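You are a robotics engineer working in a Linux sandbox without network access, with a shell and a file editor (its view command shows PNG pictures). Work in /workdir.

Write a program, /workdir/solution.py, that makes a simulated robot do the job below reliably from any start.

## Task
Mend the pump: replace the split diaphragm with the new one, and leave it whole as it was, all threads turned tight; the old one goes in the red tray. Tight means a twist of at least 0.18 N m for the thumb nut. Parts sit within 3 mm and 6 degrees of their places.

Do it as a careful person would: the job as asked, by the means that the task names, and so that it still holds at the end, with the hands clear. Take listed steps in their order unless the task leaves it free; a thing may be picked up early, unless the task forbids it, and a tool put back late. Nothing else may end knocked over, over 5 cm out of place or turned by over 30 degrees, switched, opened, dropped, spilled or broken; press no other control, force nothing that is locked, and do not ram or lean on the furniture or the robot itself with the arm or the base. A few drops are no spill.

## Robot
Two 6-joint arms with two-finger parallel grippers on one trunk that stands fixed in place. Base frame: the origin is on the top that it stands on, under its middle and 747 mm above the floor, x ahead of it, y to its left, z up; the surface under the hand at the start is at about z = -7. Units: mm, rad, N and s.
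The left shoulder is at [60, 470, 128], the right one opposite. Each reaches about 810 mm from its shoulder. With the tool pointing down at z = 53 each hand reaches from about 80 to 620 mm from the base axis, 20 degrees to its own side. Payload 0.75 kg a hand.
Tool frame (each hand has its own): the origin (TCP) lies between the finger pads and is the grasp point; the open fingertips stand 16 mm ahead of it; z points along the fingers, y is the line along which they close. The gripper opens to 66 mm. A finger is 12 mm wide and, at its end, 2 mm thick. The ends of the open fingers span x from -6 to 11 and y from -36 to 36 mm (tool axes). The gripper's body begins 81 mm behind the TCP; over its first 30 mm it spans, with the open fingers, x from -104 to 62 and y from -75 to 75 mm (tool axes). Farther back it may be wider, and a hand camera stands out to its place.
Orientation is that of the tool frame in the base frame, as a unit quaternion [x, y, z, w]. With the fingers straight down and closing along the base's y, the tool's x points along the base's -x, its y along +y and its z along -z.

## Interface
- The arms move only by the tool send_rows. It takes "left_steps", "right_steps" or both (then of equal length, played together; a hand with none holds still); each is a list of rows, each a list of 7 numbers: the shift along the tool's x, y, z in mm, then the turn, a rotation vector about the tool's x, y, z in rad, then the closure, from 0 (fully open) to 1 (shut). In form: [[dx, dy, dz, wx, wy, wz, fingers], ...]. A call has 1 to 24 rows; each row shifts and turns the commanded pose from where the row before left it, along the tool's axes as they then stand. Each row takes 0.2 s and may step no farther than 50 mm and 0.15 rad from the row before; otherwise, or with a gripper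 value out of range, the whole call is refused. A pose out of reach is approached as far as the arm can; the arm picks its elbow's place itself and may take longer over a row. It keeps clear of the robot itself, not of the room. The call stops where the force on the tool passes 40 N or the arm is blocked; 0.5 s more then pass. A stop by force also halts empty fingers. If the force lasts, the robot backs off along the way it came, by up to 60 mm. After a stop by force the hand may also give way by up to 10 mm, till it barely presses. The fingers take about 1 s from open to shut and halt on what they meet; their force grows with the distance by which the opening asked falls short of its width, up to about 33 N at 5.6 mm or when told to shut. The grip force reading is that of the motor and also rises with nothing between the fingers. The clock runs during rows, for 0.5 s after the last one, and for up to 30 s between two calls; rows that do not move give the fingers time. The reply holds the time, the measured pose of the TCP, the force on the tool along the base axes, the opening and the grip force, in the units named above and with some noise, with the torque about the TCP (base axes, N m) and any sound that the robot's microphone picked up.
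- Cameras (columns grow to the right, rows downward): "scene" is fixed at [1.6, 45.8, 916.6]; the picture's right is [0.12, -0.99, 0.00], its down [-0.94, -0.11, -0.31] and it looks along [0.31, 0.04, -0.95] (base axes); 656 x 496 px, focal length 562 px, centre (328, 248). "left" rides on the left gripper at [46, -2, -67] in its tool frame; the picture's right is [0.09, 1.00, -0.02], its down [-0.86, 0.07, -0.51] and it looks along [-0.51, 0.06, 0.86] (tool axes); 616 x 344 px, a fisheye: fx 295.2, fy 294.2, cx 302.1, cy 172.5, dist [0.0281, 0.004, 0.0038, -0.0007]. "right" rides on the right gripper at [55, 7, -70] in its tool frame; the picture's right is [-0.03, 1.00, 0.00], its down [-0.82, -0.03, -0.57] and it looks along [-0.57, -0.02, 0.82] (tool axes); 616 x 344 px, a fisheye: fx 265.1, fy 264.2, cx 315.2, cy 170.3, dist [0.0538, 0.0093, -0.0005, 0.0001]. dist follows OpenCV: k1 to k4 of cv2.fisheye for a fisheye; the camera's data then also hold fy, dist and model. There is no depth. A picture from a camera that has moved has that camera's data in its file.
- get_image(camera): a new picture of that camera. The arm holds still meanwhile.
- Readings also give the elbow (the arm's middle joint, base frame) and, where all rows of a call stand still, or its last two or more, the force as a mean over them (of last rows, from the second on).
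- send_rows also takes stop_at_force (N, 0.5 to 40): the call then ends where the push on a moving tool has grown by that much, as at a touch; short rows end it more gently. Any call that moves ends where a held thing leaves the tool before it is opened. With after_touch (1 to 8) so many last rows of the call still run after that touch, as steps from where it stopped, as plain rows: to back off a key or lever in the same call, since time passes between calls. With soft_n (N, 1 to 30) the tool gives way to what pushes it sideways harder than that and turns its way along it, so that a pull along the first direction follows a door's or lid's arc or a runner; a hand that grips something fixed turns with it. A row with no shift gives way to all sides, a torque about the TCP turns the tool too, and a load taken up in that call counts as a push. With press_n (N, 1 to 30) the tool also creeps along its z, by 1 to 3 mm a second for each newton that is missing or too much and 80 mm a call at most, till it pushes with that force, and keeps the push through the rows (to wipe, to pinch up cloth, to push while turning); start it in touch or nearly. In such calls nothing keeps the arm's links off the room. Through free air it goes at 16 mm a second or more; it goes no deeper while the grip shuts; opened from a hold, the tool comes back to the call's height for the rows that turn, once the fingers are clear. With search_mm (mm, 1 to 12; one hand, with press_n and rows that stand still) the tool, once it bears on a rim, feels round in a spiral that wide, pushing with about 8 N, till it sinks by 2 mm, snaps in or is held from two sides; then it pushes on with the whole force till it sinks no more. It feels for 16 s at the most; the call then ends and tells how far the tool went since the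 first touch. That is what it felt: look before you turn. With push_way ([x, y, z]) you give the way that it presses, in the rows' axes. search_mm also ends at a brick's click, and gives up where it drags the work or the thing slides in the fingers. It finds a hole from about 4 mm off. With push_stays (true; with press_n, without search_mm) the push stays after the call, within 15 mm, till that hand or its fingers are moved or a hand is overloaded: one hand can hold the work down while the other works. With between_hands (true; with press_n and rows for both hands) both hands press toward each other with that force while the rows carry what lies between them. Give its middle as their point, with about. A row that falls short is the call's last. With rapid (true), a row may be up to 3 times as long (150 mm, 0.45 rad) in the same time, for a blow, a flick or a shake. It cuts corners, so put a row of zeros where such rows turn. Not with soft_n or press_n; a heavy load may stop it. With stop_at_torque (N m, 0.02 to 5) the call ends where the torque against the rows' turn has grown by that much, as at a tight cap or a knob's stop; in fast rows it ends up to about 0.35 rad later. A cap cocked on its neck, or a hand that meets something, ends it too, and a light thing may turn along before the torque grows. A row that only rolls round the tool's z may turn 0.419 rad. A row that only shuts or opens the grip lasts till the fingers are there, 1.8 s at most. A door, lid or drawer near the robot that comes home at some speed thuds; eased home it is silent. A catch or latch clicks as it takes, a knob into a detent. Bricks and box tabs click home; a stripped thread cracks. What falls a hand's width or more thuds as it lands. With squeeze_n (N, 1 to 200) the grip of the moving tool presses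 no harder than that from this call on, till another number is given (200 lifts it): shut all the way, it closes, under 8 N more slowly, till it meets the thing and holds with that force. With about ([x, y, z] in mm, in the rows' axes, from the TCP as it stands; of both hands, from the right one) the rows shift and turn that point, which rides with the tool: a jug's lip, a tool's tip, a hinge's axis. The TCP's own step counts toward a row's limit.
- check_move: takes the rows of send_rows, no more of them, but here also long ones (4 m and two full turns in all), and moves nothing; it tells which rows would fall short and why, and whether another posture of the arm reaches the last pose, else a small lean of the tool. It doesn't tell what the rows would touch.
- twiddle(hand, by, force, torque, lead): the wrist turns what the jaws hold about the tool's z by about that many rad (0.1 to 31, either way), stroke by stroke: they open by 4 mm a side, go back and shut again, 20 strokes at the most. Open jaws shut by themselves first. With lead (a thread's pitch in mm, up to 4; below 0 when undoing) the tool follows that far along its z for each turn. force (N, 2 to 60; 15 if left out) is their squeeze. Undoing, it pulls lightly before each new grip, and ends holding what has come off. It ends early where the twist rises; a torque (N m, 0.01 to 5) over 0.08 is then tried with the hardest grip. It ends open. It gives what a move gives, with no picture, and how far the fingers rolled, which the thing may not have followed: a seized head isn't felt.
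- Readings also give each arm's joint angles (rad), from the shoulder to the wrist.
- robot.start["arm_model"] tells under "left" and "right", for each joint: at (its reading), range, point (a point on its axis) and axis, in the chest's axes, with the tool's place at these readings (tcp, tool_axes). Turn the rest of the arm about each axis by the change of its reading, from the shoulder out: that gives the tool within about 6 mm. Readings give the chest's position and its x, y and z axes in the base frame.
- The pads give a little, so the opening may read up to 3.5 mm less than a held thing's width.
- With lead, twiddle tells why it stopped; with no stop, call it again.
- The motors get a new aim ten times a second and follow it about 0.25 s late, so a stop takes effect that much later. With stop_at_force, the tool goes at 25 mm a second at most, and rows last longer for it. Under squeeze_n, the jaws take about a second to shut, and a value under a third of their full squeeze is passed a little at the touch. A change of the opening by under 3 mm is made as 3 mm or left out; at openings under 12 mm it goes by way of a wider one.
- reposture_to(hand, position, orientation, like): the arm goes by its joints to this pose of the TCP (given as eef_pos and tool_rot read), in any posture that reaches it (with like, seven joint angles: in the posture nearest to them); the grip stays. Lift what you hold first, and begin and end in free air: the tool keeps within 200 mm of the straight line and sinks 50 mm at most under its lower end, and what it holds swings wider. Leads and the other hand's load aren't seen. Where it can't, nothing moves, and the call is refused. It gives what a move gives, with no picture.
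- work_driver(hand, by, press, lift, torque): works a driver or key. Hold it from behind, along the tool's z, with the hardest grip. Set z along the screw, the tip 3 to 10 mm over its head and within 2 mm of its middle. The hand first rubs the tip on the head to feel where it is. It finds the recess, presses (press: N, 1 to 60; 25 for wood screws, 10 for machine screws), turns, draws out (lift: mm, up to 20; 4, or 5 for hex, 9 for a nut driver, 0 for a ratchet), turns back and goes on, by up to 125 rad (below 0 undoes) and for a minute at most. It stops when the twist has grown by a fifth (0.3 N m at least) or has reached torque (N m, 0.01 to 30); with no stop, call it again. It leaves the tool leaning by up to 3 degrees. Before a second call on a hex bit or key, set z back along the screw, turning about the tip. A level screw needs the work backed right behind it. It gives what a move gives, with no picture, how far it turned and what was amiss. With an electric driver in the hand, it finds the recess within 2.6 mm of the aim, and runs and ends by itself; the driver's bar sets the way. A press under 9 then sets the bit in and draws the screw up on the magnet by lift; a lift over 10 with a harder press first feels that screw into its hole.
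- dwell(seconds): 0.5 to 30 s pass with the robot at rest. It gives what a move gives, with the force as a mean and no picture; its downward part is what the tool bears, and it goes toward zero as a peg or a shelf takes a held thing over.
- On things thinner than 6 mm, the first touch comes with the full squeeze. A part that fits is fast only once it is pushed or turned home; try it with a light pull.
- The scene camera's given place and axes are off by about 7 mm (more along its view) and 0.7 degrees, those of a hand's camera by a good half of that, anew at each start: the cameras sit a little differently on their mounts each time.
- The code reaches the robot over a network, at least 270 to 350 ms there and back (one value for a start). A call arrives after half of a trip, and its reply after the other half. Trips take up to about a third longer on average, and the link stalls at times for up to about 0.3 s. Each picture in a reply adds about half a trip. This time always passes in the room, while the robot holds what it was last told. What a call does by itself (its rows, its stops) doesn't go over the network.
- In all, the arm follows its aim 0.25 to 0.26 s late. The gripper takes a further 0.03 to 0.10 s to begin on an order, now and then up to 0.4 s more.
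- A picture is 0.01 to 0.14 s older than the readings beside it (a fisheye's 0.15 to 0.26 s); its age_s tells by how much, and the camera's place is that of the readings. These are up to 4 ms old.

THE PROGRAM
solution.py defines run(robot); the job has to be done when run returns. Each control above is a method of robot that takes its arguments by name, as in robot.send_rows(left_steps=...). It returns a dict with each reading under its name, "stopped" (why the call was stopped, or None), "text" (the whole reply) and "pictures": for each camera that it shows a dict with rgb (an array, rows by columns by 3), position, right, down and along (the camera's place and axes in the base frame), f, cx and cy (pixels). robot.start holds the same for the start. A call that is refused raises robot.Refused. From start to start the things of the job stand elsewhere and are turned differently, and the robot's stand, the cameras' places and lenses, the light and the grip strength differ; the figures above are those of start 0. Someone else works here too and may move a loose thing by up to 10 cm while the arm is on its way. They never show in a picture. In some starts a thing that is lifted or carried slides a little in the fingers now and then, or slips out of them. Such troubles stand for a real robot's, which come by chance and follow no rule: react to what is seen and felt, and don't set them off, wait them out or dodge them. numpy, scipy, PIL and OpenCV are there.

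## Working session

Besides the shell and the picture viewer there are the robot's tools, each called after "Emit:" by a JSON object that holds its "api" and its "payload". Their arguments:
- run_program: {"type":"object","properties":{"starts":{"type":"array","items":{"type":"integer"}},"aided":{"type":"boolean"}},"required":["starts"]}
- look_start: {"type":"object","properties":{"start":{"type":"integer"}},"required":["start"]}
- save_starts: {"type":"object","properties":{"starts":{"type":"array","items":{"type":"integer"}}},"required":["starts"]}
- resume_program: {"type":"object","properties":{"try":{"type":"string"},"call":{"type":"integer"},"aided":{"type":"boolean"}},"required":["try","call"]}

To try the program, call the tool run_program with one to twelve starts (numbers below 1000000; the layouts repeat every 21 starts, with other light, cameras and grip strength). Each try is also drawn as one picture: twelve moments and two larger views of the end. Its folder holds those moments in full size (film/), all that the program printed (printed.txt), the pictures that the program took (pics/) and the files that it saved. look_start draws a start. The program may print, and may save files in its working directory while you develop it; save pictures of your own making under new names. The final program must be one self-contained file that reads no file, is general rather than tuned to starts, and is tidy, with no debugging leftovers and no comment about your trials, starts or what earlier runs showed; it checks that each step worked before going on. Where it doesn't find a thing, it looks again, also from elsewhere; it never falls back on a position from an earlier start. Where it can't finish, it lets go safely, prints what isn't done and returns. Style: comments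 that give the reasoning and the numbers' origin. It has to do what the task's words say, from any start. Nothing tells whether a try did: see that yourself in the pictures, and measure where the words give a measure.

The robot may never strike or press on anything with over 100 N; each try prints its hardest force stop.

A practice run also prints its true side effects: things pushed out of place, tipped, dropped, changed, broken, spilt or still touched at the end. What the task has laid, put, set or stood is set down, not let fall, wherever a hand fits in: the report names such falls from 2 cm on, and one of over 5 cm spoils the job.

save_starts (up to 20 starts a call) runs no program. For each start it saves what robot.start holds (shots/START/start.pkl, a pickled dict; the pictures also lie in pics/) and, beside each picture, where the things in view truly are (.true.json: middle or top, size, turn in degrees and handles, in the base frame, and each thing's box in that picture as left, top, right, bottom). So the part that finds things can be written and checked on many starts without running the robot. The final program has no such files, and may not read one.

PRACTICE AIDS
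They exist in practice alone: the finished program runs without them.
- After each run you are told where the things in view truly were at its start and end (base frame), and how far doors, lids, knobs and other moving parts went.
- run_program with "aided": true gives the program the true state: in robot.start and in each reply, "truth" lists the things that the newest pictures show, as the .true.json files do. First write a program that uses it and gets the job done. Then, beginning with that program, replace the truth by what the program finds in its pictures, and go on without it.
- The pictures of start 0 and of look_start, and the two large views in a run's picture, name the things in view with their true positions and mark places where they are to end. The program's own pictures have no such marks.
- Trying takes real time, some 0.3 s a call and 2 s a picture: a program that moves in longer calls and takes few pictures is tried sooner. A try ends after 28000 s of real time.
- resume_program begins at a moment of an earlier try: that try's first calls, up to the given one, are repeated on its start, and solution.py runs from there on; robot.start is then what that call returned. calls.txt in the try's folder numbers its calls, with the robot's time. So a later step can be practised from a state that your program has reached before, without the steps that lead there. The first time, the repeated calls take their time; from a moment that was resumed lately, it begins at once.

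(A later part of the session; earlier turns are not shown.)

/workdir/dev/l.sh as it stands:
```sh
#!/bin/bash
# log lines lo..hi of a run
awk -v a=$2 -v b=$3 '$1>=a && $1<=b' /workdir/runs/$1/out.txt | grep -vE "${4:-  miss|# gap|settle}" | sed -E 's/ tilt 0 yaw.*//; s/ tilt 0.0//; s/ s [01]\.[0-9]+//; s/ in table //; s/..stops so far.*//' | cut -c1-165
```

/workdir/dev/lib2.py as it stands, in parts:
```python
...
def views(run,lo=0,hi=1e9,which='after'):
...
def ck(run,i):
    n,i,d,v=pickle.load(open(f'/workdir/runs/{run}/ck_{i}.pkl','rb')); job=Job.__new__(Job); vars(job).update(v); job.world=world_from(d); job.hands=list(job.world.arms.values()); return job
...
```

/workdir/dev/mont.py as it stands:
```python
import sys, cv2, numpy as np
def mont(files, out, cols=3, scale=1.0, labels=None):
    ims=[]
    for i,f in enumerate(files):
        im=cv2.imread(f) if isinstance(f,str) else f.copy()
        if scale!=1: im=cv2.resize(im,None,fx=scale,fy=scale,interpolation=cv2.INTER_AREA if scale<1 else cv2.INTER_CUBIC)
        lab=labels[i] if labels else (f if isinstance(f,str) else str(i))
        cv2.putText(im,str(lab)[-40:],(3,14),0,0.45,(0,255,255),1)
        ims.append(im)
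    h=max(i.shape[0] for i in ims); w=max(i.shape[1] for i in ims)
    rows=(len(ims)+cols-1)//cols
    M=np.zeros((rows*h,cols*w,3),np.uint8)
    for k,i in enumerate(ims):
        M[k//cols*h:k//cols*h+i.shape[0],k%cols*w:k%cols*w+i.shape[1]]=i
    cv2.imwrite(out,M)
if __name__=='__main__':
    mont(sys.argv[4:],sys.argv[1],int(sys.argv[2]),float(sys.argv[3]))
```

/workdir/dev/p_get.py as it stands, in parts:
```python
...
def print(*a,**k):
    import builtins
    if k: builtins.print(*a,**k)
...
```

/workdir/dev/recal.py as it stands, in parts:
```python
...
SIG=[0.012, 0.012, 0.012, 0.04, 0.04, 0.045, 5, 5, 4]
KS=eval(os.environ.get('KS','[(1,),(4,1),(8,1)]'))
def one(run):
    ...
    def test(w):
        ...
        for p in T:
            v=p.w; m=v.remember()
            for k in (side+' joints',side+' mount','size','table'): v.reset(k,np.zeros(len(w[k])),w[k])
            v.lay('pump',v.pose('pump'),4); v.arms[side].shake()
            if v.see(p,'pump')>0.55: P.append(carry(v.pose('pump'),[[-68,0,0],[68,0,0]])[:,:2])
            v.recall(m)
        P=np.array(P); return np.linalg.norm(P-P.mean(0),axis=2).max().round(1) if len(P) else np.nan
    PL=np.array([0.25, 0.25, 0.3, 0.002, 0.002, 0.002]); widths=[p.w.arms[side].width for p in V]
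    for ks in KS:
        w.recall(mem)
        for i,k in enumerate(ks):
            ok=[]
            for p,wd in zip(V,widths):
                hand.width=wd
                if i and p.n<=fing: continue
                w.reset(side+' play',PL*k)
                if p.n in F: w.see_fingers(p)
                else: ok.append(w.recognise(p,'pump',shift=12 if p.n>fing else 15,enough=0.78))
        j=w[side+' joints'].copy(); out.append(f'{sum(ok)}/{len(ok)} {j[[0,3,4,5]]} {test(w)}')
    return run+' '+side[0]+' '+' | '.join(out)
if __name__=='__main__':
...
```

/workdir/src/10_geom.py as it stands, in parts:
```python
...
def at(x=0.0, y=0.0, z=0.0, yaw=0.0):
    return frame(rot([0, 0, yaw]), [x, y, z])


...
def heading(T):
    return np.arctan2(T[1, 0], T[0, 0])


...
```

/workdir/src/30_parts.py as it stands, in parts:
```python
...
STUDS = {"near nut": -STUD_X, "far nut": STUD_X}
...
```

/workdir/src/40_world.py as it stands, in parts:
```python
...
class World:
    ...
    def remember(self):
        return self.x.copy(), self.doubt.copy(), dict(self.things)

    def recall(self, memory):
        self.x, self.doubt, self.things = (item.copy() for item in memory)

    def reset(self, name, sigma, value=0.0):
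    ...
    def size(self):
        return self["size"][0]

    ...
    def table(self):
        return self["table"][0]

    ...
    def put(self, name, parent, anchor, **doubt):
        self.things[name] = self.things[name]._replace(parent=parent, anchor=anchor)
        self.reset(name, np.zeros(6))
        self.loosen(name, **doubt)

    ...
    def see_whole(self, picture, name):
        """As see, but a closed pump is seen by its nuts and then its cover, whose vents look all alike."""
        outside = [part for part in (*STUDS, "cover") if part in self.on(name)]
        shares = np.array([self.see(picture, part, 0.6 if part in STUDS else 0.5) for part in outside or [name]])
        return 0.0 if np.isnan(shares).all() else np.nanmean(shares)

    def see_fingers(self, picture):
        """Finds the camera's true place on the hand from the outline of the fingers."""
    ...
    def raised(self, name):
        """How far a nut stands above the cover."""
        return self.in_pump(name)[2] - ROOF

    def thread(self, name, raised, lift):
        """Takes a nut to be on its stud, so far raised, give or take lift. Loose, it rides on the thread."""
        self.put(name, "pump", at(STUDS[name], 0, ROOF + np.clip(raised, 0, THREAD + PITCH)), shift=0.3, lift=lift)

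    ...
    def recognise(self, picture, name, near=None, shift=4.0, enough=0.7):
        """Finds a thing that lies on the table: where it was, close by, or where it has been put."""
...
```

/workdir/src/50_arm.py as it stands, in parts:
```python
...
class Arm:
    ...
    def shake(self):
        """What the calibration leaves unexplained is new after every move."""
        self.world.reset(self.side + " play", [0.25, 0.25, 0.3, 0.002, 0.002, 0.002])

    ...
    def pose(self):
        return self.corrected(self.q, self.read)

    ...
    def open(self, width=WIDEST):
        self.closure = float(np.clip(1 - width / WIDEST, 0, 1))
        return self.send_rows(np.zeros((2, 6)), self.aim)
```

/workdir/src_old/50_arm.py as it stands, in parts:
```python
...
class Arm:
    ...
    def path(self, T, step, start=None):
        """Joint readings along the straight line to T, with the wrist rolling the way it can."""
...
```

Emit:
{"api": "run_program", "payload": {"starts": [712,709,711,704,644,653,699,700]}}

```text
start 712: the program ran to its end; ended at 461 s after 176 calls; force stops 0; side effects: none; picture: runs/072_start712/film.png
truly, at the start (base frame, mm): air pump middle [223.0, 130.0, 33.0], turned -80.0 degrees; pump cover middle [224.0, 124.0, 34.0], turned -80.0 degrees; new diaphragm middle [404.0, 409.0, 8.0], turned -175.0 degrees; thumb nut middle [212.0, 191.0, 65.0], turned -80.0 degrees; thumb nut middle [236.0, 57.0, 66.0], turned -25.0 degrees; scrap top [262.0, -49.0, 1.0], turned -93.0 degrees; red tray middle [262.0, -49.0, 8.0], turned -93.0 degrees; air pump leaflet middle [542.0, 182.0, 130.0], turned -98.0 degrees; spares board middle [241.0, 409.0, 1.0], turned 45.0 degrees; teal t-shirt middle [292.0, -340.0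, 32.0], its own corners (two of the hem, then the upper outer ends) [[310.0, -403.0, -2.0], [269.0, -347.0, -2.0], [315.0, -236.0, -1.0], [334.0, -320.0, -2.0]], the middle of its top edge [315.0, -327.0, 74.0], 17% lying open
truly, at the end (base frame, mm): air pump middle [223.0, 130.0, 33.0], turned -80.0 degrees; pump cover middle [224.0, 124.0, 34.0], turned -80.0 degrees; new diaphragm middle [404.0, 409.0, 8.0], turned -175.0 degrees; thumb nut middle [212.0, 191.0, 65.0], turned -80.0 degrees; thumb nut middle [236.0, 57.0, 66.0], turned -25.0 degrees; scrap top [262.0, -49.0, 1.0], turned -93.0 degrees; spares board middle [241.0, 409.0, 1.0], turned 45.0 degrees; orange towel middle [409.0, 634.0, 18.0], its own corners [[317.0, 653.0, -2.0], [349.0, 559.0, -2.0], [411.0, 513.0, 0.0], [508.0, 697.0, -2.0]], 23% lying open; air pump leaflet middle [542.0, 182.0, 130.0], turned -98.0 degrees; teal t-shirt middle [292.0, -340.0, 32.0], its own corners (two of the hem, then the upper outer ends) [[310.0, -403.0, -2.0], [269.0, -347.0, -2.0], [315.0, -236.0, -1.0], [334.0, -320.0, -2.0]], the middle of its top edge [316.0, -327.0, 73.0], 17% lying open; temple leaflet middle [216.0, -891.0, 130.0], turned -96.0 degrees; sponge filter leaflet middle [420.0, -914.0, 130.0], turned -96.0 degrees
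halted

start 709: the program ran to its end; ended at 146 s after 53 calls; force stops 0; side effects: none; picture: runs/072_start709/film.png
truly, at the start (base frame, mm): air pump middle [266.0, 65.0, 30.0], turned -95.0 degrees; pump cover middle [266.0, 59.0, 30.0], turned -95.0 degrees; new diaphragm middle [143.0, 303.0, 5.0], turned 42.0 degrees; thumb nut middle [272.0, 128.0, 62.0], turned -95.0 degrees; thumb nut middle [260.0, -11.0, 62.0], turned -95.0 degrees; scrap top [353.0, -90.0, -3.0], turned -84.0 degrees; red tray middle [353.0, -90.0, 3.0], turned -84.0 degrees; air pump leaflet middle [507.0, 96.0, 126.0], turned -88.0 degrees; teal t-shirt middle [445.0, -371.0, 28.0], its own corners (two of the hem, then the upper outer ends) [[479.0, -426.0, -6.0], [424.0, -384.0, -6.0], [438.0, -265.0, -6.0], [479.0, -341.0, -6.0]], the middle of its top edge [463.0, -352.0, 70.0], 17% lying open; spares board middle [248.0, 372.0, -3.0], turned -142.0 degrees
truly, at the end (base frame, mm): air pump middle [266.0, 65.0, 30.0], turned -95.0 degrees; pump cover middle [266.0, 59.0, 30.0], turned -95.0 degrees; new diaphragm middle [143.0, 303.0, 5.0], turned 42.0 degrees; thumb nut middle [272.0, 128.0, 62.0], turned -95.0 degrees; thumb nut middle [260.0, -11.0, 62.0], turned -95.0 degrees; scrap top [353.0, -90.0, -3.0], turned -84.0 degrees; spares board middle [248.0, 372.0, -3.0], turned -142.0 degrees; orange towel middle [291.0, 598.0, 14.0], its own corners [[198.0, 591.0, -6.0], [254.0, 509.0, -6.0], [327.0, 482.0, -4.0], [370.0, 686.0, -6.0]], 23% lying open; teal t-shirt middle [445.0, -371.0, 28.0], its own corners (two of the hem, then the upper outer ends) [[479.0, -426.0, -6.0], [424.0, -384.0, -6.0], [438.0, -265.0, -6.0], [479.0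, -341.0, -6.0]], the middle of its top edge [463.0, -352.0, 70.0], 17% lying open; air pump leaflet middle [507.0, 96.0, 126.0], turned -88.0 degrees; temple leaflet middle [522.0, -922.0, 126.0], turned -81.0 degrees; red tray middle [353.0, -90.0, 3.0], turned -84.0 degrees
halted

start 711: the program ran to its end; ended at 137 s after 50 calls; force stops 0; side effects: none; picture: runs/072_start711/film.png
truly, at the start (base frame, mm): 
truly, at the end (base frame, mm): 
halted

start 704: the program ran to its end; ended at 129 s after 51 calls; force stops 0; side effects: none; picture: runs/072_start704/film.png
truly, at the start (base frame, mm): 
truly, at the end (base frame, mm): 
halted

start 644: the program ran to its end; ended at 134 s after 52 calls; force stops 0; side effects: none; picture: runs/072_start644/film.png
truly, at the start (base frame, mm): air pump middle [226.0, 153.0, 36.0], turned -14.0 degrees; pump cover middle [232.0, 151.0, 37.0], turned -14.0 degrees; new diaphragm middle [317.0, 283.0, 11.0], turned 115.0 degrees; thumb nut middle [165.0, 169.0, 70.0], turned 167.0 degrees; thumb nut middle [299.0, 134.0, 70.0], turned 175.0 degrees; scrap top [301.0, -56.0, 4.0], turned -102.0 degrees; red tray middle [301.0, -56.0, 10.0], turned -102.0 degrees; air pump leaflet middle [491.0, 198.0, 133.0], turned -86.0 degrees; spares board middle [198.0, 357.0, 4.0], turned -141.0 degrees; teal t-shirt middle [316.0, -387.0, 35.0], its own corners (two of the hem, then the upper outer ends) [[339.0, -448.0, 1.0], [293.0, -396.0, 1.0], [329.0, -282.0, 1.0], [355.0, -364.0, 1.0]], the middle of its top edge [338.0, -372.0, 77.0], 17% lying open; orange towel middle [343.0, 593.0, 21.0], its own corners [[250.0, 604.0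, 1.0], [290.0, 513.0, 1.0], [357.0, 473.0, 3.0], [437.0, 666.0, 1.0]], 23% lying open
truly, at the end (base frame, mm): air pump middle [226.0, 153.0, 36.0], turned -14.0 degrees; pump cover middle [232.0, 151.0, 37.0], turned -14.0 degrees; new diaphragm middle [317.0, 283.0, 11.0], turned 115.0 degrees; thumb nut middle [165.0, 169.0, 70.0], turned 167.0 degrees; thumb nut middle [299.0, 134.0, 70.0], turned 175.0 degrees; scrap top [301.0, -56.0, 4.0], turned -102.0 degrees; air pump leaflet middle [491.0, 198.0, 133.0], turned -86.0 degrees; spares board middle [198.0, 357.0, 4.0], turned -141.0 degrees; teal t-shirt middle [316.0, -387.0, 35.0], its own corners (two of the hem, then the upper outer ends) [[339.0, -448.0, 1.0], [293.0, -396.0, 1.0], [329.0, -282.0, 1.0], [355.0, -364.0, 1.0]], the middle of its top edge [338.0, -372.0, 77.0], 17% lying open; red tray middle [301.0, -56.0, 10.0], turned -102.0 degrees; orange towel middle [343.0, 593.0, 21.0], its own corners [[250.0, 604.0, 1.0], [290.0, 513.0, 1.0], [357.0, 473.0, 3.0], [437.0, 666.0, 1.0]], 23% lying open; temple leaflet middle [290.0, -943.0, 133.0], turned -91.0 degrees
halted

start 653: the program ran to its end; ended at 128 s after 50 calls; force stops 0; side effects: none; picture: runs/072_start653/film.png
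truly, at the start (base frame, mm): 
truly, at the end (base frame, mm): 
halted

start 699: the program ran to its end; ended at 126 s after 51 calls; force stops 0; side effects: none; picture: runs/072_start699/film.png
truly, at the start (base frame, mm): 
truly, at the end (base frame, mm): 
halted

start 700: the program ran to its end; ended at 152 s after 58 calls; force stops 0; side effects: none; picture: runs/072_start700/film.png
truly, at the start (base frame, mm): air pump middle [265.0, 68.0, 27.0], turned -103.0 degrees; pump cover middle [263.0, 62.0, 27.0], turned -103.0 degrees; new diaphragm middle [302.0, 238.0, 4.0], turned -36.0 degrees; thumb nut middle [278.0, 125.0, 57.0], turned -103.0 degrees; thumb nut middle [249.0, 0.0, 58.0], turned -40.0 degrees; scrap top [281.0, -104.0, -3.0], turned -86.0 degrees; air pump leaflet middle [467.0, -25.0, 126.0], turned -96.0 degrees; red tray middle [281.0, -104.0, 3.0], turned -86.0 degrees; spares board middle [204.0, 292.0, -3.0], turned -75.0 degrees; orange towel middle [306.0, 538.0, 14.0], its own corners [[213.0, 548.0, -6.0], [254.0, 458.0, -6.0], [321.0, 418.0, -4.0], [399.0, 612.0, -6.0]], 23% lying open; teal t-shirt middle [288.0, -443.0, 28.0], its own corners (two of the hem, then the upper outer ends) [[312.0, -503.0, -6.0], [266.0, -452.0, -6.0], [300.0, -337.0, -6.0], [328.0, -419.0, -6.0]], the middle of its top edge [310.0, -427.0, 70.0], 17% lying open
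truly, at the end (base frame, mm): air pump middle [265.0, 68.0, 27.0], turned -103.0 degrees; pump cover middle [263.0, 62.0, 27.0], turned -103.0 degrees; new diaphragm middle [302.0, 238.0, 4.0], turned -36.0 degrees; thumb nut middle [278.0, 125.0, 57.0], turned -103.0 degrees; thumb nut middle [249.0, 0.0, 58.0], turned -40.0 degrees; scrap top [281.0, -104.0, -3.0], turned -86.0 degrees; spares board middle [204.0, 292.0, -3.0], turned -75.0 degrees; teal t-shirt middle [288.0, -443.0, 28.0], its own corners (two of the hem, then the upper outer ends) [[312.0, -503.0, -6.0], [266.0, -452.0, -6.0], [300.0, -337.0, -6.0], [328.0, -419.0, -6.0]], the middle of its top edge [310.0, -427.0, 70.0], 17% lying open; orange towel middle [306.0, 538.0, 14.0], its own corners [[213.0, 548.0, -6.0], [254.0, 458.0, -6.0], [321.0, 418.0, -4.0], [399.0, 612.0, -6.0]], 23% lying open; air pump leaflet middle [467.0, -25.0, 126.0], turned -96.0 degrees; red tray middle [281.0, -104.0, 3.0], turned -86.0 degrees; temple leaflet middle [268.0, -999.0, 126.0], turned -91.0 degrees
halted
```

```bash
cd /workdir && cat > /tmp/a.py <<'E'
exec(open('/workdir/dev/lib2.py').read())
import re
np.set_printoptions(precision=3,suppress=True,linewidth=200)
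for d in sorted(glob.glob(f'/workdir/runs/{sys.argv[1]}_*')):
    r=os.path.basename(d); w=ck(r,2).world; s=np.sqrt(w.doubt.diagonal())
    print(r,w['left joints'][[0,3,4,5]],w['right joints'][[0,3,4,5]],s[w.where['left joints']][5].round(4), w.pose('pump')[:2,3].round(), np.degrees(heading(w.pose('pump'))).round(1))
    print('   ',' '.join(f'{m[1]}:{m[2]}/{m[3]}' for m in re.finditer(r'(\d+) +see cover ([\d.nan]+) \|u\| ([\d.]+)',open(d+'/out.txt').read()))[:400])
E
python3 /tmp/a.py 072; bash dev/l.sh 072_start712 44 176 | grep -E "search|examine|FAILED|go<" | cut -c1-70 | awk '{printf "%s | ", $0} END {print ""}' | sed -E 's/ +/ /g; s/[0-9.]+s //g; s/F \[[^|]*\|/|/g; s/go<//g' | cut -c1-3500
```

```text
072_start644 [-0.013  0.125  0.029 -0.016] [-0.019 -0.012  0.011 -0.012] 0.0029 [236. 146.] -15.9
    6:0.92/3.6 14:0.94/3.9 14:0.96/2.4 16:1.00/1.3 18:0.99/4.0 20:0.86/1.3 22:1.00/1.7 24:0.99/1.5 33:0.96/1.9 35:1.00/2.6 37:1.00/1.9 39:1.00/0.6 42:0.98/1.6 44:0.94/1.7
072_start653 [ 0.011 -0.015 -0.039  0.02 ] [ 0.004 -0.026  0.042  0.039] 0.0028 [233.  44.] -82.8
    6:1.00/1.2 14:0.81/0.8 16:1.00/1.7 18:0.95/1.7 20:0.91/0.7 22:0.92/1.3 24:0.92/1.4 33:0.96/2.7 35:0.95/0.7 37:0.89/1.1 39:0.96/1.8 41:0.82/1.1 43:0.96/1.7
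072_start699 [ 0.01  -0.032 -0.005  0.016] [ 0.02  -0.065 -0.013 -0.079] 0.0028 [352.  68.] -82.3
    6:0.95/1.2 14:0.98/1.6 16:0.96/0.5 18:1.00/1.0 20:0.99/0.9 22:0.98/1.2 24:1.00/0.8 33:0.98/2.2 35:0.84/1.8 37:0.99/0.4 39:1.00/0.8 41:0.99/0.8 43:0.98/1.5
072_start700 [ 0.008 -0.03   0.025  0.028] [ 0.027 -0.086 -0.003 -0.04 ] 0.0027 [261.  61.] -103.4
    6:0.19/2.7 6:0.18/2.6 6:0.87/1.4 6:0.28/2.4 6:0.07/1.6 14:0.76/1.1 16:0.83/2.4 16:0.84/2.0 18:0.97/1.0 20:0.73/0.9 22:0.92/1.1 24:0.76/1.9 24:0.74/0.8 33:0.94/2.4 35:0.93/2.2 37:0.95/1.3 39:0.96/1.3 41:0.88/0.7 43:0.98/1.3
072_start704 [ 0.015 -0.061 -0.008  0.029] [ 0.005 -0.003  0.021  0.008] 0.0027 [361.  86.] -65.0
    6:0.98/1.9 14:0.92/0.4 16:0.97/0.9 18:0.97/1.5 20:0.79/1.4 22:0.97/1.7 24:1.00/1.4 33:0.87/1.4 35:0.94/2.0 37:0.99/1.5 39:0.95/0.4 41:0.97/0.4 43:0.98/0.6
072_start709 [ 0.004 -0.    -0.026 -0.044] [-0.018  0.035 -0.037  0.065] 0.0046 [261.  63.] -98.0
    6:0.76/3.7 14:0.34/2.4 14:0.34/1.2 16:0.86/4.5 16:0.84/2.1 18:0.71/7.8 18:0.78/3.8 20:0.26/5.1 20:0.22/1.0 22:0.60/6.2 22:0.87/5.7 22:0.75/5.4 24:0.91/2.4 26:0.81/2.1 26:0.93/8.5 35:0.96/4.4 35:0.94/2.5 37:0.62/3.3 37:0.91/5.1 39:0.53/4.2 39:0.93/2.4 41:0.49/1.4 41:0.90/1.8 43:0.89/2.2 43:0.87/1.7 45:0.65/3.4 45:0.98/1.7
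072_start711 [ 0.001 -0.     0.025 -0.008] [-0.003  0.014  0.021 -0.011] 0.0027 [258.  56.] -73.4
    6:1.00/1.7 14:0.65/2.0 14:0.66/2.1 14:0.14/1.9 14:0.07/1.6 14:0.09/1.5 16:0.91/1.9 18:0.99/1.5 20:0.94/1.2 22:1.00/2.1 24:1.00/1.1 33:1.00/1.5 35:0.99/1.6 37:0.97/0.9 39:0.94/0.9 41:0.94/1.4 43:0.99/1.6
072_start712 [ 0.039 -0.105 -0.024 -0.026] [-0.017  0.014  0.005  0.074] 0.0027 [229. 123.] -80.6
    6:0.98/5.4 6:0.99/5.1 6:0.99/3.5 6:0.10/1.8 6:0.10/0.7 14:0.93/3.2 16:0.95/2.3 18:0.98/3.4 20:1.00/3.7 22:0.78/1.4 24:1.00/2.2 34:1.00/1.6 36:0.97/0.9 38:0.94/1.5 40:0.98/1.4 42:0.99/1.2 44:0.94/1.5
45 r views 24 [ 510.7 -117.6 114. ] | 46 r views 3 [ 543. -118.7 106.8] | 48 r views 22 [ 536.1 -120.2 103.9] | 50 r views 8 [ 528.4 -117.9 113.7] | 51 # search 0.21 [592. -64.] -90.0 | 51 # search 0.21 [592. -64.] -90.0 | 52 r views 9 [ 549.6 -121.8 139.4] | 54 r views 24 [ 484.2 -121.5 165.8] | 55 r views 3 [ 480.9 -120.9 165.9] | 57 r rest 17 [ 260.5 -580.5 227.8] | 58 # search 0.35 [590. -70.] -90.0 | 58 # search 0.34 [ 580. -154.] -90.0 | 58 # search 0.28 [588. -96.] -90.0 | 59 r views 18 [ 511.6 -116.9 128.1] | 61 r views 24 [487.4 -90.1 190.8] | 62 r views 6 [484.8 -86.9 169.8] | 64 r views 24 [ 518.2 -149.7 192.4] | 65 r views 11 [ 525.5 -166.7 147.2] | 66 # search 0.29 [ 592. -340.] -90.0 | 66 # search 0.28 [ 590. -366.] -90.0 | 66 # search 0.27 [ 592. -314.] -90.0 | 67 r views 8 [ 520.7 -350.3 103.5] | 69 r views 8 [ 526.8 -310.1 105.8] | 71 r views 15 [ 532.9 -320.9 122.8] | 72 # search 0.28 [ 590. -358.] -90.0 | 72 # search 0.28 [ 590. -358.] -90.0 | 73 r views 7 [ 527.1 -389.6 107.8] | 75 r views 12 [ 543.1 -344.4 115.6] | 77 r views 13 [ 537.2 -386.2 124.6] | 79 r views 4 [ 544.3 -335.2 114.8] | 81 r views 12 [ 544.4 -296.3 117.7] | 83 r views 12 [ 523.9 -347. 115.3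] | 84 # search 0.25 [ 592. -310.] -90.0 | 84 # search 0.21 [ 574. -320.] -90.0 | 84 # search 0.25 [ 592. -310.] -90.0 | 84 # search 0.21 [ 574. -320.] -90.0 | 85 r views 8 [ 512.2 -210.2 183.2] | 86 # search 0.28 [ 586. -386.] -90.0 | 86 # search 0.26 [ 592. -294.] -90.0 | 86 # search 0.21 [ 592. -268.] -90.0 | 87 r views 8 [ 523. -407.1 107. ] | 89 r views 12 [ 540.6 -362.3 116.8] | 91 r views 13 [ 532.4 -405.5 126.6] | 93 r views 5 [ 544.8 -318. 115.6] | 95 r views 12 [ 543.8 -278.1 117.1] | 97 r views 12 [ 526.3 -328.8 115.3] | 98 # search 0.2 [ 592. -294.] -90.0 | 98 # search 0.22 [ 578. -280.] -90.0 | 98 # search 0.2 [ 592. -294.] -90.0 | 98 # search 0.22 [ 578. -280.] -90.0 | 99 r views 3 [ 531.8 -302.7 105.3] | 101 r views 7 [ 537.1 -257.1 113.7] | 103 r views 24 [ 518.3 -283.9 114.2] | 104 r views 2 [ 517.9 -284. 113.2] | 105 # search 0.28 [ 592. -258.] -90.0 | 105 # search 0.28 [ 592. -258.] -90.0 | 106 r views 6 [ 508.7 -131.4 129.3] | 107 # search 0.21 [ 592. -248.] -90.0 | 108 r views 6 [ 526.4 -266.1 102.2] | 110 r views 8 [ 523. -229.9 103.9] | 112 r views 15 [ 530.7 -238.8 123.7] | 113 # search 0.24 [ 592. -238.] -90.0 | 113 # search 0.24 [ 592. -238.] -90.0 | 114 r views 7 [ 537.4 -160.3 187.2] | 116 r rest 16 [ 260.3 -578.4 227.3] | 117 l views 15 [209.9 139.9 141.1] | 118 # search 0.33 [308. 12.] -90.0 | 119 l views 6 [291.6 46.3 111.1] | 121 l views 10 [274.3 -0.5 109.6] | 123 l views 7 [243.5 36. 103.1] | 124 # search 0.33 [310. 12.] -90.0 | 124 # search 0.33 [310. 12.] -90.0 | 125 l views 10 [150.2 122.1 190.9] | 127 l rest 16 [258.4 577.3 232. ] | 128 r views 17 [ 206.8 -109.6 152.4] | 129 # search 0.33 [ 308. -222.] -90.0 | 129 # search 0.27 [ 284. -214.] -90.0 | 129 # search 0.25 [ 356. -292.] -90.0 | 130 r views 7 [ 288.3 -259.3 120. ] | 132 r views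 11 [ 343. -252. 119.5] | 134 r views 22 [ 343.7 -184.9 124.7] | 136 r views 3 [ 313. -175. 116.6] | 138 r views 12 [ 300.1 -245.7 125.1] | 140 r views 14 [ 266.2 -255.8 129.7] | 141 # search 0.43 [ 302. -220.] -90.0 | 141 # search 0.43 [ 302. -220.] -90.0 | 142 r views 5 [ 329.1 -323.7 120.7] | 144 r views 8 [ 384.1 -332.2 122.2] | 146 r views 20 [ 400. -264.7 124.7] | 148 r views 10 [216. -58. 196.3] | 149 # search 0.41 [ 246. -270.] -90.0 | 149 # search 0.26 [ 244. -340.] -90.0 | 149 # sea
```

```bash
cd /workdir && python3 dev/mont.py view/a.jpg 3 0.55 runs/072_start709/ov/00{06,14,16,18,20,22}.jpg; bash dev/l.sh 072_start709 0 22 | grep -E "see |search" | cut -c1-110;  cat > /tmp/b.py <<'E'
exec(open('/workdir/dev/lib2.py').read())
np.set_printoptions(precision=3,suppress=True,linewidth=200)
V=views('072_start709',0,26)
for n,p in V.items():
    print(n,p.w['left joints'],p.w['left mount'],p.w.size.round(3),p.w.table.round(1))
E
python3 /tmp/b.py
```

```text
4 # search 0.31 [234.  78.] -114.0
4 # search 0.89 [342. -80.] -86.0
4 # search 0.91 [136. 312.] -90.0
6    see near nut 0.84 |u| 1.1 at [264.  139.9  59. ] yaw -114.7 in pump [-68.    0.   62.1] 
6    see far nut 0.88 |u| 4.9 at [224.2   5.   57.2] yaw -104.2 in pump [67.9  0.  61. ] 
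6    see cover 0.76 |u| 3.7 at [246.1  66.9   9.4] yaw -105.5 in pump [ 0.  0. 12.] 
10    see fingers 0.99 |u| 2.2 
12    see fingers 1.00 |u| 0.6 
14    see near nut 0.23 |u| 1.7 at [265.1 132.   59.7] yaw -104.4 in pump [-67.8   0.1  61.5] 
14    see far nut 0.81 |u| 4.7 at [230.4  -5.9  56.9] yaw -101.3 in pump [67.7  0.3 60.4] 
14    see cover 0.34 |u| 2.4 at [243.7  62.2   7.2] yaw -101.3 in pump [ 0.  0. 12.] 
14    see near nut 0.91 |u| 0.7 at [269.6 126.1  59.7] yaw -105.1 in pump [-67.8   0.1  61.6] 
14    see far nut 0.87 |u| 0.4 at [234.6  -9.3  58. ] yaw -104.6 in pump [67.8  0.2 59.9] 
14    see cover 0.34 |u| 1.2 at [251.9  58.3   8.7] yaw -104.6 in pump [ 0.  0. 12.] 
16    see near nut 0.09 |u| 0.3 at [269.6 125.8  59.7] yaw -104.6 in pump [-67.8   0.1  61.5] 
16    see far nut 0.74 |u| 5.1 at [233.5  -9.4  54.3] yaw -100.6 in pump [67.6  0.3 60.2] 
16    see cover 0.86 |u| 4.5 at [244.5  63.8  11. ] yaw -99.1 in pump [ 0.  0. 12.] 
16    see near nut 0.84 |u| 1.2 at [258.8 136.3  59.6] yaw -103.1 in pump [-67.8   0.1  61.5] 
16    see far nut 0.81 |u| 0.4 at [225.9  -0.1  57.5] yaw -103.7 in pump [67.8  0.2 59.9] 
16    see cover 0.84 |u| 2.1 at [243.7  67.6   7.9] yaw -103.7 in pump [ 0.  0. 12.] 
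18    see near nut nan |u| 0.0 at [260.4 136.2  58.5] yaw -103.7 in pump [-67.9  -0.1  60.6] 
18    see far nut nan |u| 0.0 at [227.2  -0.9  58.1] yaw -103.7 in pump [67.8  0.1 60.2] 
18    see cover 0.71 |u| 7.8 at [247.9  60.1   8.7] yaw -102.0 in pump [ 0.  0. 12.] 
18    see near nut nan |u| 7.8 at [260.4 136.2  58.5] yaw -103.7 in pump [-67.9  -0.1  60.6] 
18    see far nut nan |u| 7.8 at [227.2  -0.9  58.1] yaw -103.7 in pump [67.8  0.1 60.2] 
18    see cover 0.78 |u| 3.8 at [257.3  65.6   5.7] yaw -103.9 in pump [ 0.  0. 12.] 
20    see near nut nan |u| 1.5 at [274.1 133.1  55. ] yaw -103.9 in pump [-67.9   0.1  60.2] 
20    see far nut 0.00 |u| 0.0 at [240.8  -1.8  54.9] yaw -103.9 in pump [67.8  0.2 60. ] 
20    see cover 0.26 |u| 5.1 at [257.3  65.6   5.7] yaw -103.9 in pump [ 0.  0. 12.] 
20    see near nut nan |u| 0.7 at [274.1 133.1  55. ] yaw -103.9 in pump [-67.9   0.1  60.2] 
20    see far nut 0.00 |u| 0.0 at [240.8  -1.8  54.9] yaw -103.9 in pump [67.8  0.2 60. ] 
20    see cover 0.22 |u| 1.0 at [257.3  65.6   5.7] yaw -103.9 in pump [ 0.  0. 12.] 
22    see near nut 0.10 |u| 1.4 at [274.1 133.1  55. ] yaw -103.9 in pump [-67.9   0.1  60.2] 
22    see far nut nan |u| 1.4 at [240.8  -1.8  54.9] yaw -103.9 in pump [67.8  0.2 60. ] 
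22    see cover 0.60 |u| 6.2 at [250.7  59.8   8. ] yaw -101.6 in pump [ 0.  0. 12.] 
22    see near nut 0.77 |u| 1.8 at [273.6 150.9  55.5] yaw -103.4 in pump [-67.9   0.   60.4] 
22    see far nut 0.00 |u| 0.0 at [241.7  15.9  55.2] yaw -103.4 in pump [67.8  0.2 60.1] 
22    see cover 0.87 |u| 5.7 at [252.5  76.9   7.7] yaw -101.1 in pump [ 0.  0. 12.] 
22 # search 0.22 [253.3  93.6] -111.91
22    see near nut 0.75 |u| 0.8 at [274.8 154.1  55.3] yaw -111.6 in pump [-67.9   0.   60.3] 
22    see far nut 0.03 |u| 0.0 at [223.8  24.8  55.1] yaw -111.6 in pump [67.8  0.2 60.1] 
22    see cover 0.75 |u| 5.4 at [253.5  80.5   6.6] yaw -102.0 in pump [ 0.  0. 12.] 
4 [0. 0. 0. 0. 0. 0. 0. 0. 0.] [0. 0. 0. 0. 0. 0.] 1.0 -5.0
6 [ 0.018 -0.01   0.004  0.004 -0.008 -0.14  -8.407  7.676 -1.048] [-1.4   -5.171  1.014 -0.002  0.     0.003] 1.007 -2.6
8 [ 0.018 -0.01   0.004  0.004 -0.008 -0.14  -8.407  7.676 -1.048] [-1.4   -5.171  1.014 -0.002  0.     0.003] 1.007 -2.6
10 [ 0.016 -0.015  0.004  0.001 -0.002 -0.129 -9.436  9.512 -0.584] [-2.764 -0.086  2.28  -0.002 -0.    -0.003] 1.031 -3.7
12 [ 0.016 -0.015  0.004  0.001 -0.002 -0.129 -9.436  9.517 -0.552] [-2.823 -0.127  2.462 -0.002  0.    -0.004] 1.031 -3.8
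14 [ 0.017 -0.015  0.004  0.    -0.003 -0.124 -9.766 10.151 -0.577] [-2.82  -0.124  2.463 -0.002  0.    -0.004] 1.03 -3.7
16 [ 0.013 -0.016  0.002  0.004 -0.005 -0.119 -9.891  9.8   -0.205] [-2.847 -0.022  2.459 -0.001  0.    -0.004] 1.04 -4.5
18 [  0.013   0.002  -0.001  -0.003  -0.021  -0.119 -12.223  11.295   0.724] [-2.643 -0.209  2.481 -0.003 -0.002 -0.004] 1.025 -6.6
20 [  0.013   0.002  -0.001  -0.003  -0.021  -0.119 -12.223  11.295   0.724] [-2.643 -0.209  2.481 -0.003 -0.002 -0.004] 1.025 -6.6
22 [ 0.023  0.    -0.004  0.008 -0.02  -0.07  -8.996 11.836 -0.187] [-3.054 -0.33   2.379 -0.005  0.003 -0.004] 1.021 -4.6
24 [ 0.028  0.001  0.001  0.007 -0.023 -0.048 -7.864 11.794  0.236] [-2.932 -0.511  2.378 -0.008  0.001 -0.004] 1.018 -5.5
26 [ 0.028  0.007  0.003  0.003 -0.027 -0.056 -8.297 12.26   0.811] [-3.006 -0.516  2.332 -0.008  0.002 -0.004] 1.012 -6.8
```

View /workdir/view/a.jpg

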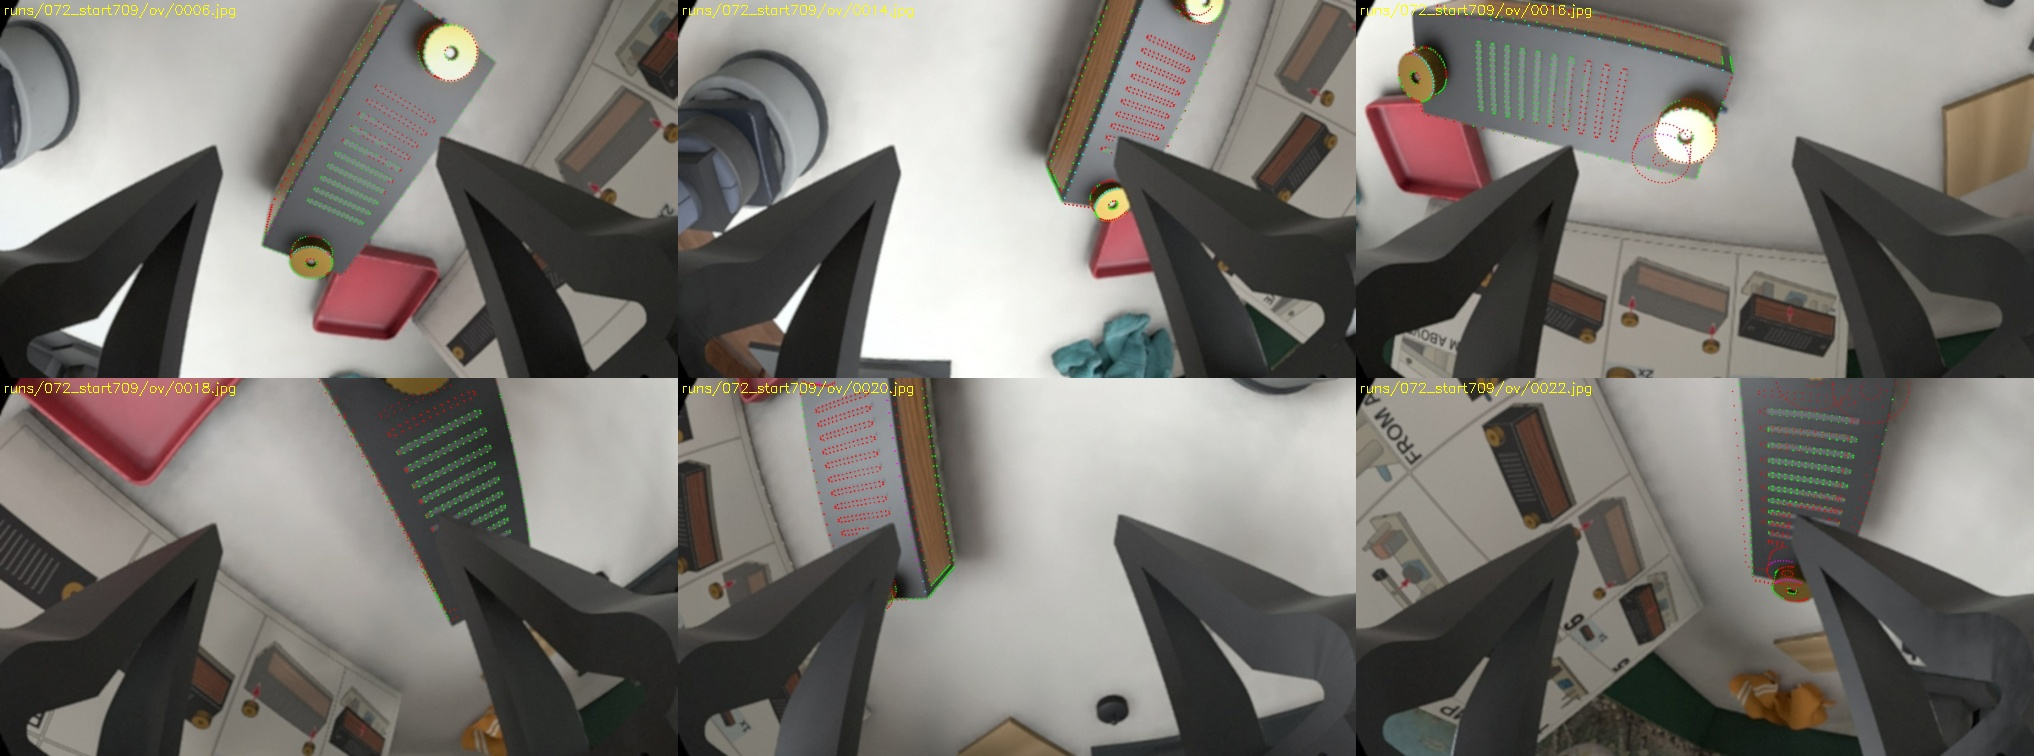

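```bash
cd /workdir && grep -n "def spot" -A14 src/70_job.py | grep -v DEV | cut -d- -f2-; grep -n "def lay" -A12 src/40_world.py | cut -d- -f2-; grep -n "def candidates" -A10 src/40_world.py | cut -d- -f2-; grep -v "#DEV" src/45_search.py | sed -n 1,135p
```

```text
41:    def spot(self, picture, name):
        """Lays a thing where the scene camera most likely shows it."""
        T = next(self.world.candidates(picture, name, (300, 100), 900), None)
        if T is None:
            self.world.lost.add(name)
        else:
            self.world.lay(name, T, 6)
        return T

    def looks_at(self, place, *how):
        hand = self.nearest(place[:3, 3])
        if not hand.other.load:
            hand.other.rest()
        if not hand.load and hand.closure > 0:
            hand.open()
283:    def lay(self, name, T, shift):
        """Takes a thing to lie on the table at T, give or take shift."""
        spare = name == "new diaphragm"                  # it may lie on its board, which is 8 mm thick
        turn = 0 if name in PARTS and PARTS[name].is_round else min(0.07, 0.02 * shift)
        self.put(name, "table", at(*T[:2, 3], 3 * spare, heading(T)), shift=shift, turn=turn,
                 lift=5 if spare else 0.5 * (name != "pump"))

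    def recognise_tray(self, picture, near):
        """Its colour places the tray well enough. Past a load too little of it may show to find it
        afresh; then it need only be no less red where it was."""
        was = self.pose("tray")
        red, other = Plan(self, picture, ["tray"]).filled(MARKS["tray"][0], was)
        has_stayed = bool(self.on(picture.name)) and other < max(red / 5, 0.07)
266:    def candidates(self, picture, name, centre, radius, level=0.0, skip=()):
        """Where its colours suggest that a thing lies: on the table or, at some level, on the pump."""
        riders, turns = self.on(name), np.radians(np.arange(-180, 180, 4))
        marks = [] if "cover" in riders else list(MARKS[name])
        for rider in riders:
            if "cover" not in riders or rider in ("cover", *STUDS):
                x, _, z = PARTS[rider].seat
                marks.append(MARKS[rider][0] + [0, x, 0, 0, 0, z, z, 0, 0])
        if name == "tray" or "cover" in [name] + riders:     # these look the same either way round
            turns = turns[abs(turns) < np.pi / 2]
        elif PARTS[name].is_round:

# ---------------------------------------------------------------- finding things by their colours

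CELL = 2.0                                                  # mm, of maps of the table


def grid(low, high):
    return np.stack(np.meshgrid(*(np.arange(a, b, CELL) for a, b in zip(low, high)), indexing="ij"), -1)


GROUND = grid((-184, -420), (620, 660))                     # all that the hands can reach


def tint_of(rgb):
    """Brightness and colour relative to the table's."""
    return np.log((rgb + DARK) / (np.array(PAINT["table"]) + DARK)) @ OPPONENT.T


class Plan:
    """A picture laid out as a map of the table, less what the arms and known things hide."""

    def __init__(self, world, picture, ignore=()):
        self.world, self.picture, self.view = world, picture, inv(world.camera(picture))
        uv = np.stack(np.meshgrid(*(np.arange(1.5, n, 4) for n in picture.size)), -1)
        pixels = uv.reshape(-1, 2)
        rays = picture.rays(pixels)
        depth = trace([world.in_view(picture, name) for name in world.things if name not in ignore], rays)[0]
        depth = np.minimum(depth, 3000) * (picture.inside(pixels) & ~world.hidden_by_arms(picture)(pixels, 2000 * rays))
        self.depth = cv2.resize(depth.reshape(uv.shape[:2]).astype(np.float32), tuple(picture.size),
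                                interpolation=cv2.INTER_NEAREST)
        self.rgb = cv2.GaussianBlur(picture.rgb, (0, 0), 0.8)
        self.light = self.find_light(GROUND[::4, ::4])

    def find_light(self, places):
        """A map of how bare table looks. Most of the ground between the arms is that, and the light
        changes only slowly from place to place, so what departs from its surroundings is left out."""
        colours, seen = self.flat(self.rgb + 1, places)
        between = seen & (places[..., 0] < 450) & (abs(places[..., 1] - 80) < 420)
        some = colours[between] if between.any() else colours.reshape(-1, 3)
        light = typical = np.median(some[some.sum(1) >= np.percentile(some.sum(1), 25)], 0)
        for _ in range(6):
            off = (tint_of(colours) - tint_of(light)) / [0.35, 0.12, 0.12]
            weight = seen * np.exp(-(off ** 2).sum(2))
            sums = cv2.GaussianBlur(np.dstack([weight[..., None] * colours, weight]), (0, 0), 5)
            light = (sums[..., :3] + 0.02 * typical) / (sums[..., 3:] + 0.02)
        return cv2.resize(np.float32(light), GROUND.shape[1::-1])

    def tint(self, places, height=0.0):
        """How places so high over the table differ from bare table, and whether the camera sees them."""
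        colours, seen = self.flat(self.rgb, places, height)
        return tint_of(colours * PAINT["table"] / sample(self.light, (places - GROUND[0, 0])[..., ::-1] / CELL)), seen

    def flat(self, image, places, height=0.0):
        """An image's values at places so high over the table, and whether the camera sees them."""
        X = carry(self.view, np.dstack([places, np.full(places.shape[:2], self.world.table + height)]))
        uv = np.clip(self.picture.project(X), -9, 999)
        return sample(image, uv), sample(self.depth, uv) > np.linalg.norm(X, axis=2) + 12

    def evidence(self, mark, places):
        """Two maps: how much each place looks like a mark's paint, and how little like its surroundings."""
        tint, seen = self.tint(places, mark[6])
        wanted = tint_of(COLOURS[int(mark[7])])
        weights = np.array([0.5 if np.hypot(*wanted[1:]) > 0.3 else 1.0, 1, 1])   # a colour outlasts glare
        along = np.maximum(tint * weights @ unit(wanted * weights), 0)
        purity = along / (np.linalg.norm(tint * weights, axis=2) + 1e-6)
        like = np.minimum(along / np.linalg.norm(wanted * weights) / 0.8, 1) * purity ** 4
        gaudy = np.clip(np.linalg.norm(tint[..., 1:], axis=2) - 0.6, 0, 0.5)       # dark folds of a cloth
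        return like * seen, np.where(seen, np.maximum(like, gaudy), 0.5), seen

    def filled(self, mark, T):
        """The shares of a mark at T that are seen to have its paint, and seen not to."""
        inside = grid(-0.8 * np.array(mark[3:5]), 0.8 * np.array(mark[3:5]))
        like, _, seen = self.evidence(mark, inside @ T[:2, :2].T + T[:2, 3])
        return (like > 0.5).mean(), (seen & (like <= 0.5)).mean()

    def search(self, marks, headings, centre, radius, least, skip):
        """The likeliest poses for a thing: each mark's paint inside it, and none in a ring round it."""
        cells = int(max(np.hypot(abs(m[1]) + m[3], abs(m[2]) + m[4]) + 45 for m in marks) / CELL)
        places = grid(*np.clip([np.add(centre, way * (radius + CELL * cells)) for way in (-1, 1)],
                               GROUND[0, 0], GROUND[-1, -1]))
        around = CELL * np.mgrid[-cells:cells + 1, -cells:cells + 1, :1].reshape(3, -1).T
        scores = np.zeros((len(headings),) + places.shape[:2], np.float32)
        for mark in marks:
            like, unlike, _ = np.float32(self.evidence(mark, places))
            side = 3 + 0.5 * (mark[6] - mark[5])             # seen at a slant, its side shows too
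            for score, yaw in zip(scores, headings):
                out = Shape([[*mark[:5], -999, 999, 0, 0]]).distance(carry(at(yaw=-yaw), around))
                for image, area in ((like, out < 0), (-unlike, (out > side) & (out < side + 6))):
                    score += cv2.filter2D(image, -1, area.reshape(2 * cells + 1, -1) / area.sum()) / len(marks)
        # At the map's rim any dark patch that it cuts off looks like a small thing.
        best = np.pad(scores.max(0)[12:-12, 12:-12], 12) * (np.linalg.norm(places - centre, axis=2) < radius)
        for T in skip:
            best[np.linalg.norm(places - T[:2, 3], axis=2) < 20] = 0
        for _ in range(3):
            cell = np.unravel_index(best.argmax(), best.shape)
            if best[cell] < least:
                return
            yaw = headings[scores[:, cell[0], cell[1]].argmax()]
            yield at(*places[cell], 0, yaw)
            best[np.linalg.norm(places - places[cell], axis=2) < 25] = 0

    def leaflet(self):
        """Where the leaflet stands: its drawings are darker than the paper 36 mm above and below them."""
        places, green = GROUND[::4, ::4], np.log(self.rgb[..., 1] + DARK)
        yaws = np.arange(-0.6, 0.6, 0.05) - np.pi / 2        # it faces the robot
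        scores = np.zeros((len(yaws),) + places.shape[:2])
        for score, yaw in zip(scores, yaws):
            sheet = rot([0, 0, yaw]) @ rot([np.radians(62), 0, 0])
            for across, up in DRAWINGS:
                points = [sheet @ [across, up + more, 0] for more in (0, 36, -36)]
                (ink, above, below), seen = zip(*(self.flat(green, places + point[:2], point[2]) for point in points))
                darker = np.minimum(above, below) - ink - abs(above - below) / 2
                score += np.all(seen, 0) * np.clip(darker, -0.25, 0.5)
        i, *cell = np.unravel_index(gaussian_filter(scores, 1).argmax(), scores.shape)
        return at(*places[tuple(cell)], 0, yaws[i])

    def far_edge(self):
        """Where the wall rises: along the longest straight end of bare table, or else beyond the map."""
        cluttered, seen = self.cluttered()
        ends = np.pad(GROUND[1:-7][(seen & ~cluttered)[:-8] & cluttered[1:-7] & cluttered[8:]], ((0, 0), (0, 1)))
        lines = [at(x, yaw=yaw) for x in range(500, 700, 4) for yaw in np.arange(-0.3, 0.3, 0.02)]
        lengths = [CELL * (abs(carry(inv(T), ends)[:, 0]) < 4).sum() for T in lines]
        return lines[np.argmax(lengths)] if max(lengths) > 120 else at(GROUND[-1, 0, 0])

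    def cluttered(self):
        """Where the ground is seen not to be bare table, and where it is seen at all."""
        tint, seen = self.tint(GROUND)
        return seen & ((np.linalg.norm(tint[..., 1:], axis=2) > 0.22) | (tint[..., 0] < -0.7)), seen
```

```bash
cd /workdir && python3 - <<'E'
s=open('dev/recal.py').read()
a=s.index("    for ks in KS:"); b=s.index("    return run+")
s=s[:a]+"""    def wide(T): w.put('pump','table',at(*T[:2,3],0,heading(T)),shift=15,turn=0.2)
    for mode in KS:
        w.recall(mem); ok=[]
        for p,wd in zip(V,widths):
            hand.width=wd; hand.shake()
            if p.n in F: w.see_fingers(p)
            elif p.n<fing:
                m=w.remember(); wide(w.pose('pump'))
                if w.recognise(p,'pump',shift=15,enough=0.78):
                    first=p
                    for _ in range(mode[0]):
                        P=w.pose('pump'); w.recall(m); wide(P); w.see_whole(p,'pump')
                else: w.recall(m)
            else: ok.append(w.recognise(p,'pump',shift=12,enough=0.78))
        for _ in range(mode[1]):
            wide(w.pose('pump')); w.reset(side+' joints',SIG,w[side+' joints']*[0,0,0,1,1,1,0,0,0]); w.reset('size',[0.02],w.size); w.reset('table',[6],w.table)
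            for n in STUDS: w.thread(n,w.raised(n),1.5)
            ok=[]
            for p in V:
                if p.n>fing: hand.shake(); ok.append(w.recognise(p,'pump',shift=12,enough=0.78))
        j=w[side+' joints'].copy(); out.append(f'{sum(ok)} {j[0]:6.3f} {j[5]:6.3f} {test(w):4.1f}')
"""+s[b:]
open('dev/recal.py','w').write(s)
E
time KS="[(0,0),(1,0),(1,1)]" OMP_NUM_THREADS=1 python3 dev/recal.py 067 064_start644 065_start653 2>&1 | cut -c1-200
```

```text
067_start693 l 6  0.001  0.014  1.0 | 6  0.001  0.013  1.0 | 6 -0.000  0.016  3.3
067_start704 l 6 -0.001  0.027  1.7 | 6 -0.000  0.027  1.6 | 6  0.001  0.034  2.1
067_start705 l 6 -0.003 -0.050  0.8 | 6 -0.004 -0.050  0.8 | 6  0.005 -0.056  1.1
067_start706 l 6 -0.007 -0.065  0.3 | 6 -0.006 -0.063  0.4 | 6  0.000 -0.066  0.4
067_start707 l 6  0.008 -0.018  0.5 | 6  0.005 -0.019  0.5 | 6  0.000 -0.021  0.4
067_start708 l 6 -0.003  0.046  1.0 | 6 -0.000  0.045  1.0 | 6 -0.001  0.047  0.8
067_start709 l 6  0.074 -0.021  6.7 | 6  0.011  0.025  3.1 | 6  0.002  0.030  3.9
067_start710 l 6 -0.001 -0.011  1.5 | 6 -0.001 -0.011  1.5 | 6 -0.001 -0.009  1.7
067_start711 l 6  0.001 -0.011  0.5 | 6  0.001 -0.011  3.3 | 6 -0.001 -0.009  3.4
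067_start712 l 6  0.034 -0.060  5.5 | 6 -0.000 -0.024  1.0 | 6 -0.000 -0.020  0.9
067_start713 l 6 -0.002  0.042  0.5 | 6 -0.001  0.043  0.5 | 6 -0.001  0.044  0.4
067_start719 l 6  0.009  0.073  1.0 | 6  0.005  0.074  0.9 | 6  0.001  0.081  1.1
064_start644 l 6  0.012 -0.011  2.6 | 6  0.000 -0.014  2.7 | 6 -0.002 -0.021  2.5
065_start653 l 6 -0.000  0.028  3.8 | 6 -0.000  0.027  4.8 | 6 -0.002  0.025  4.6
real	0m37.358s
user	1m9.635s
sys	0m2.274s
```

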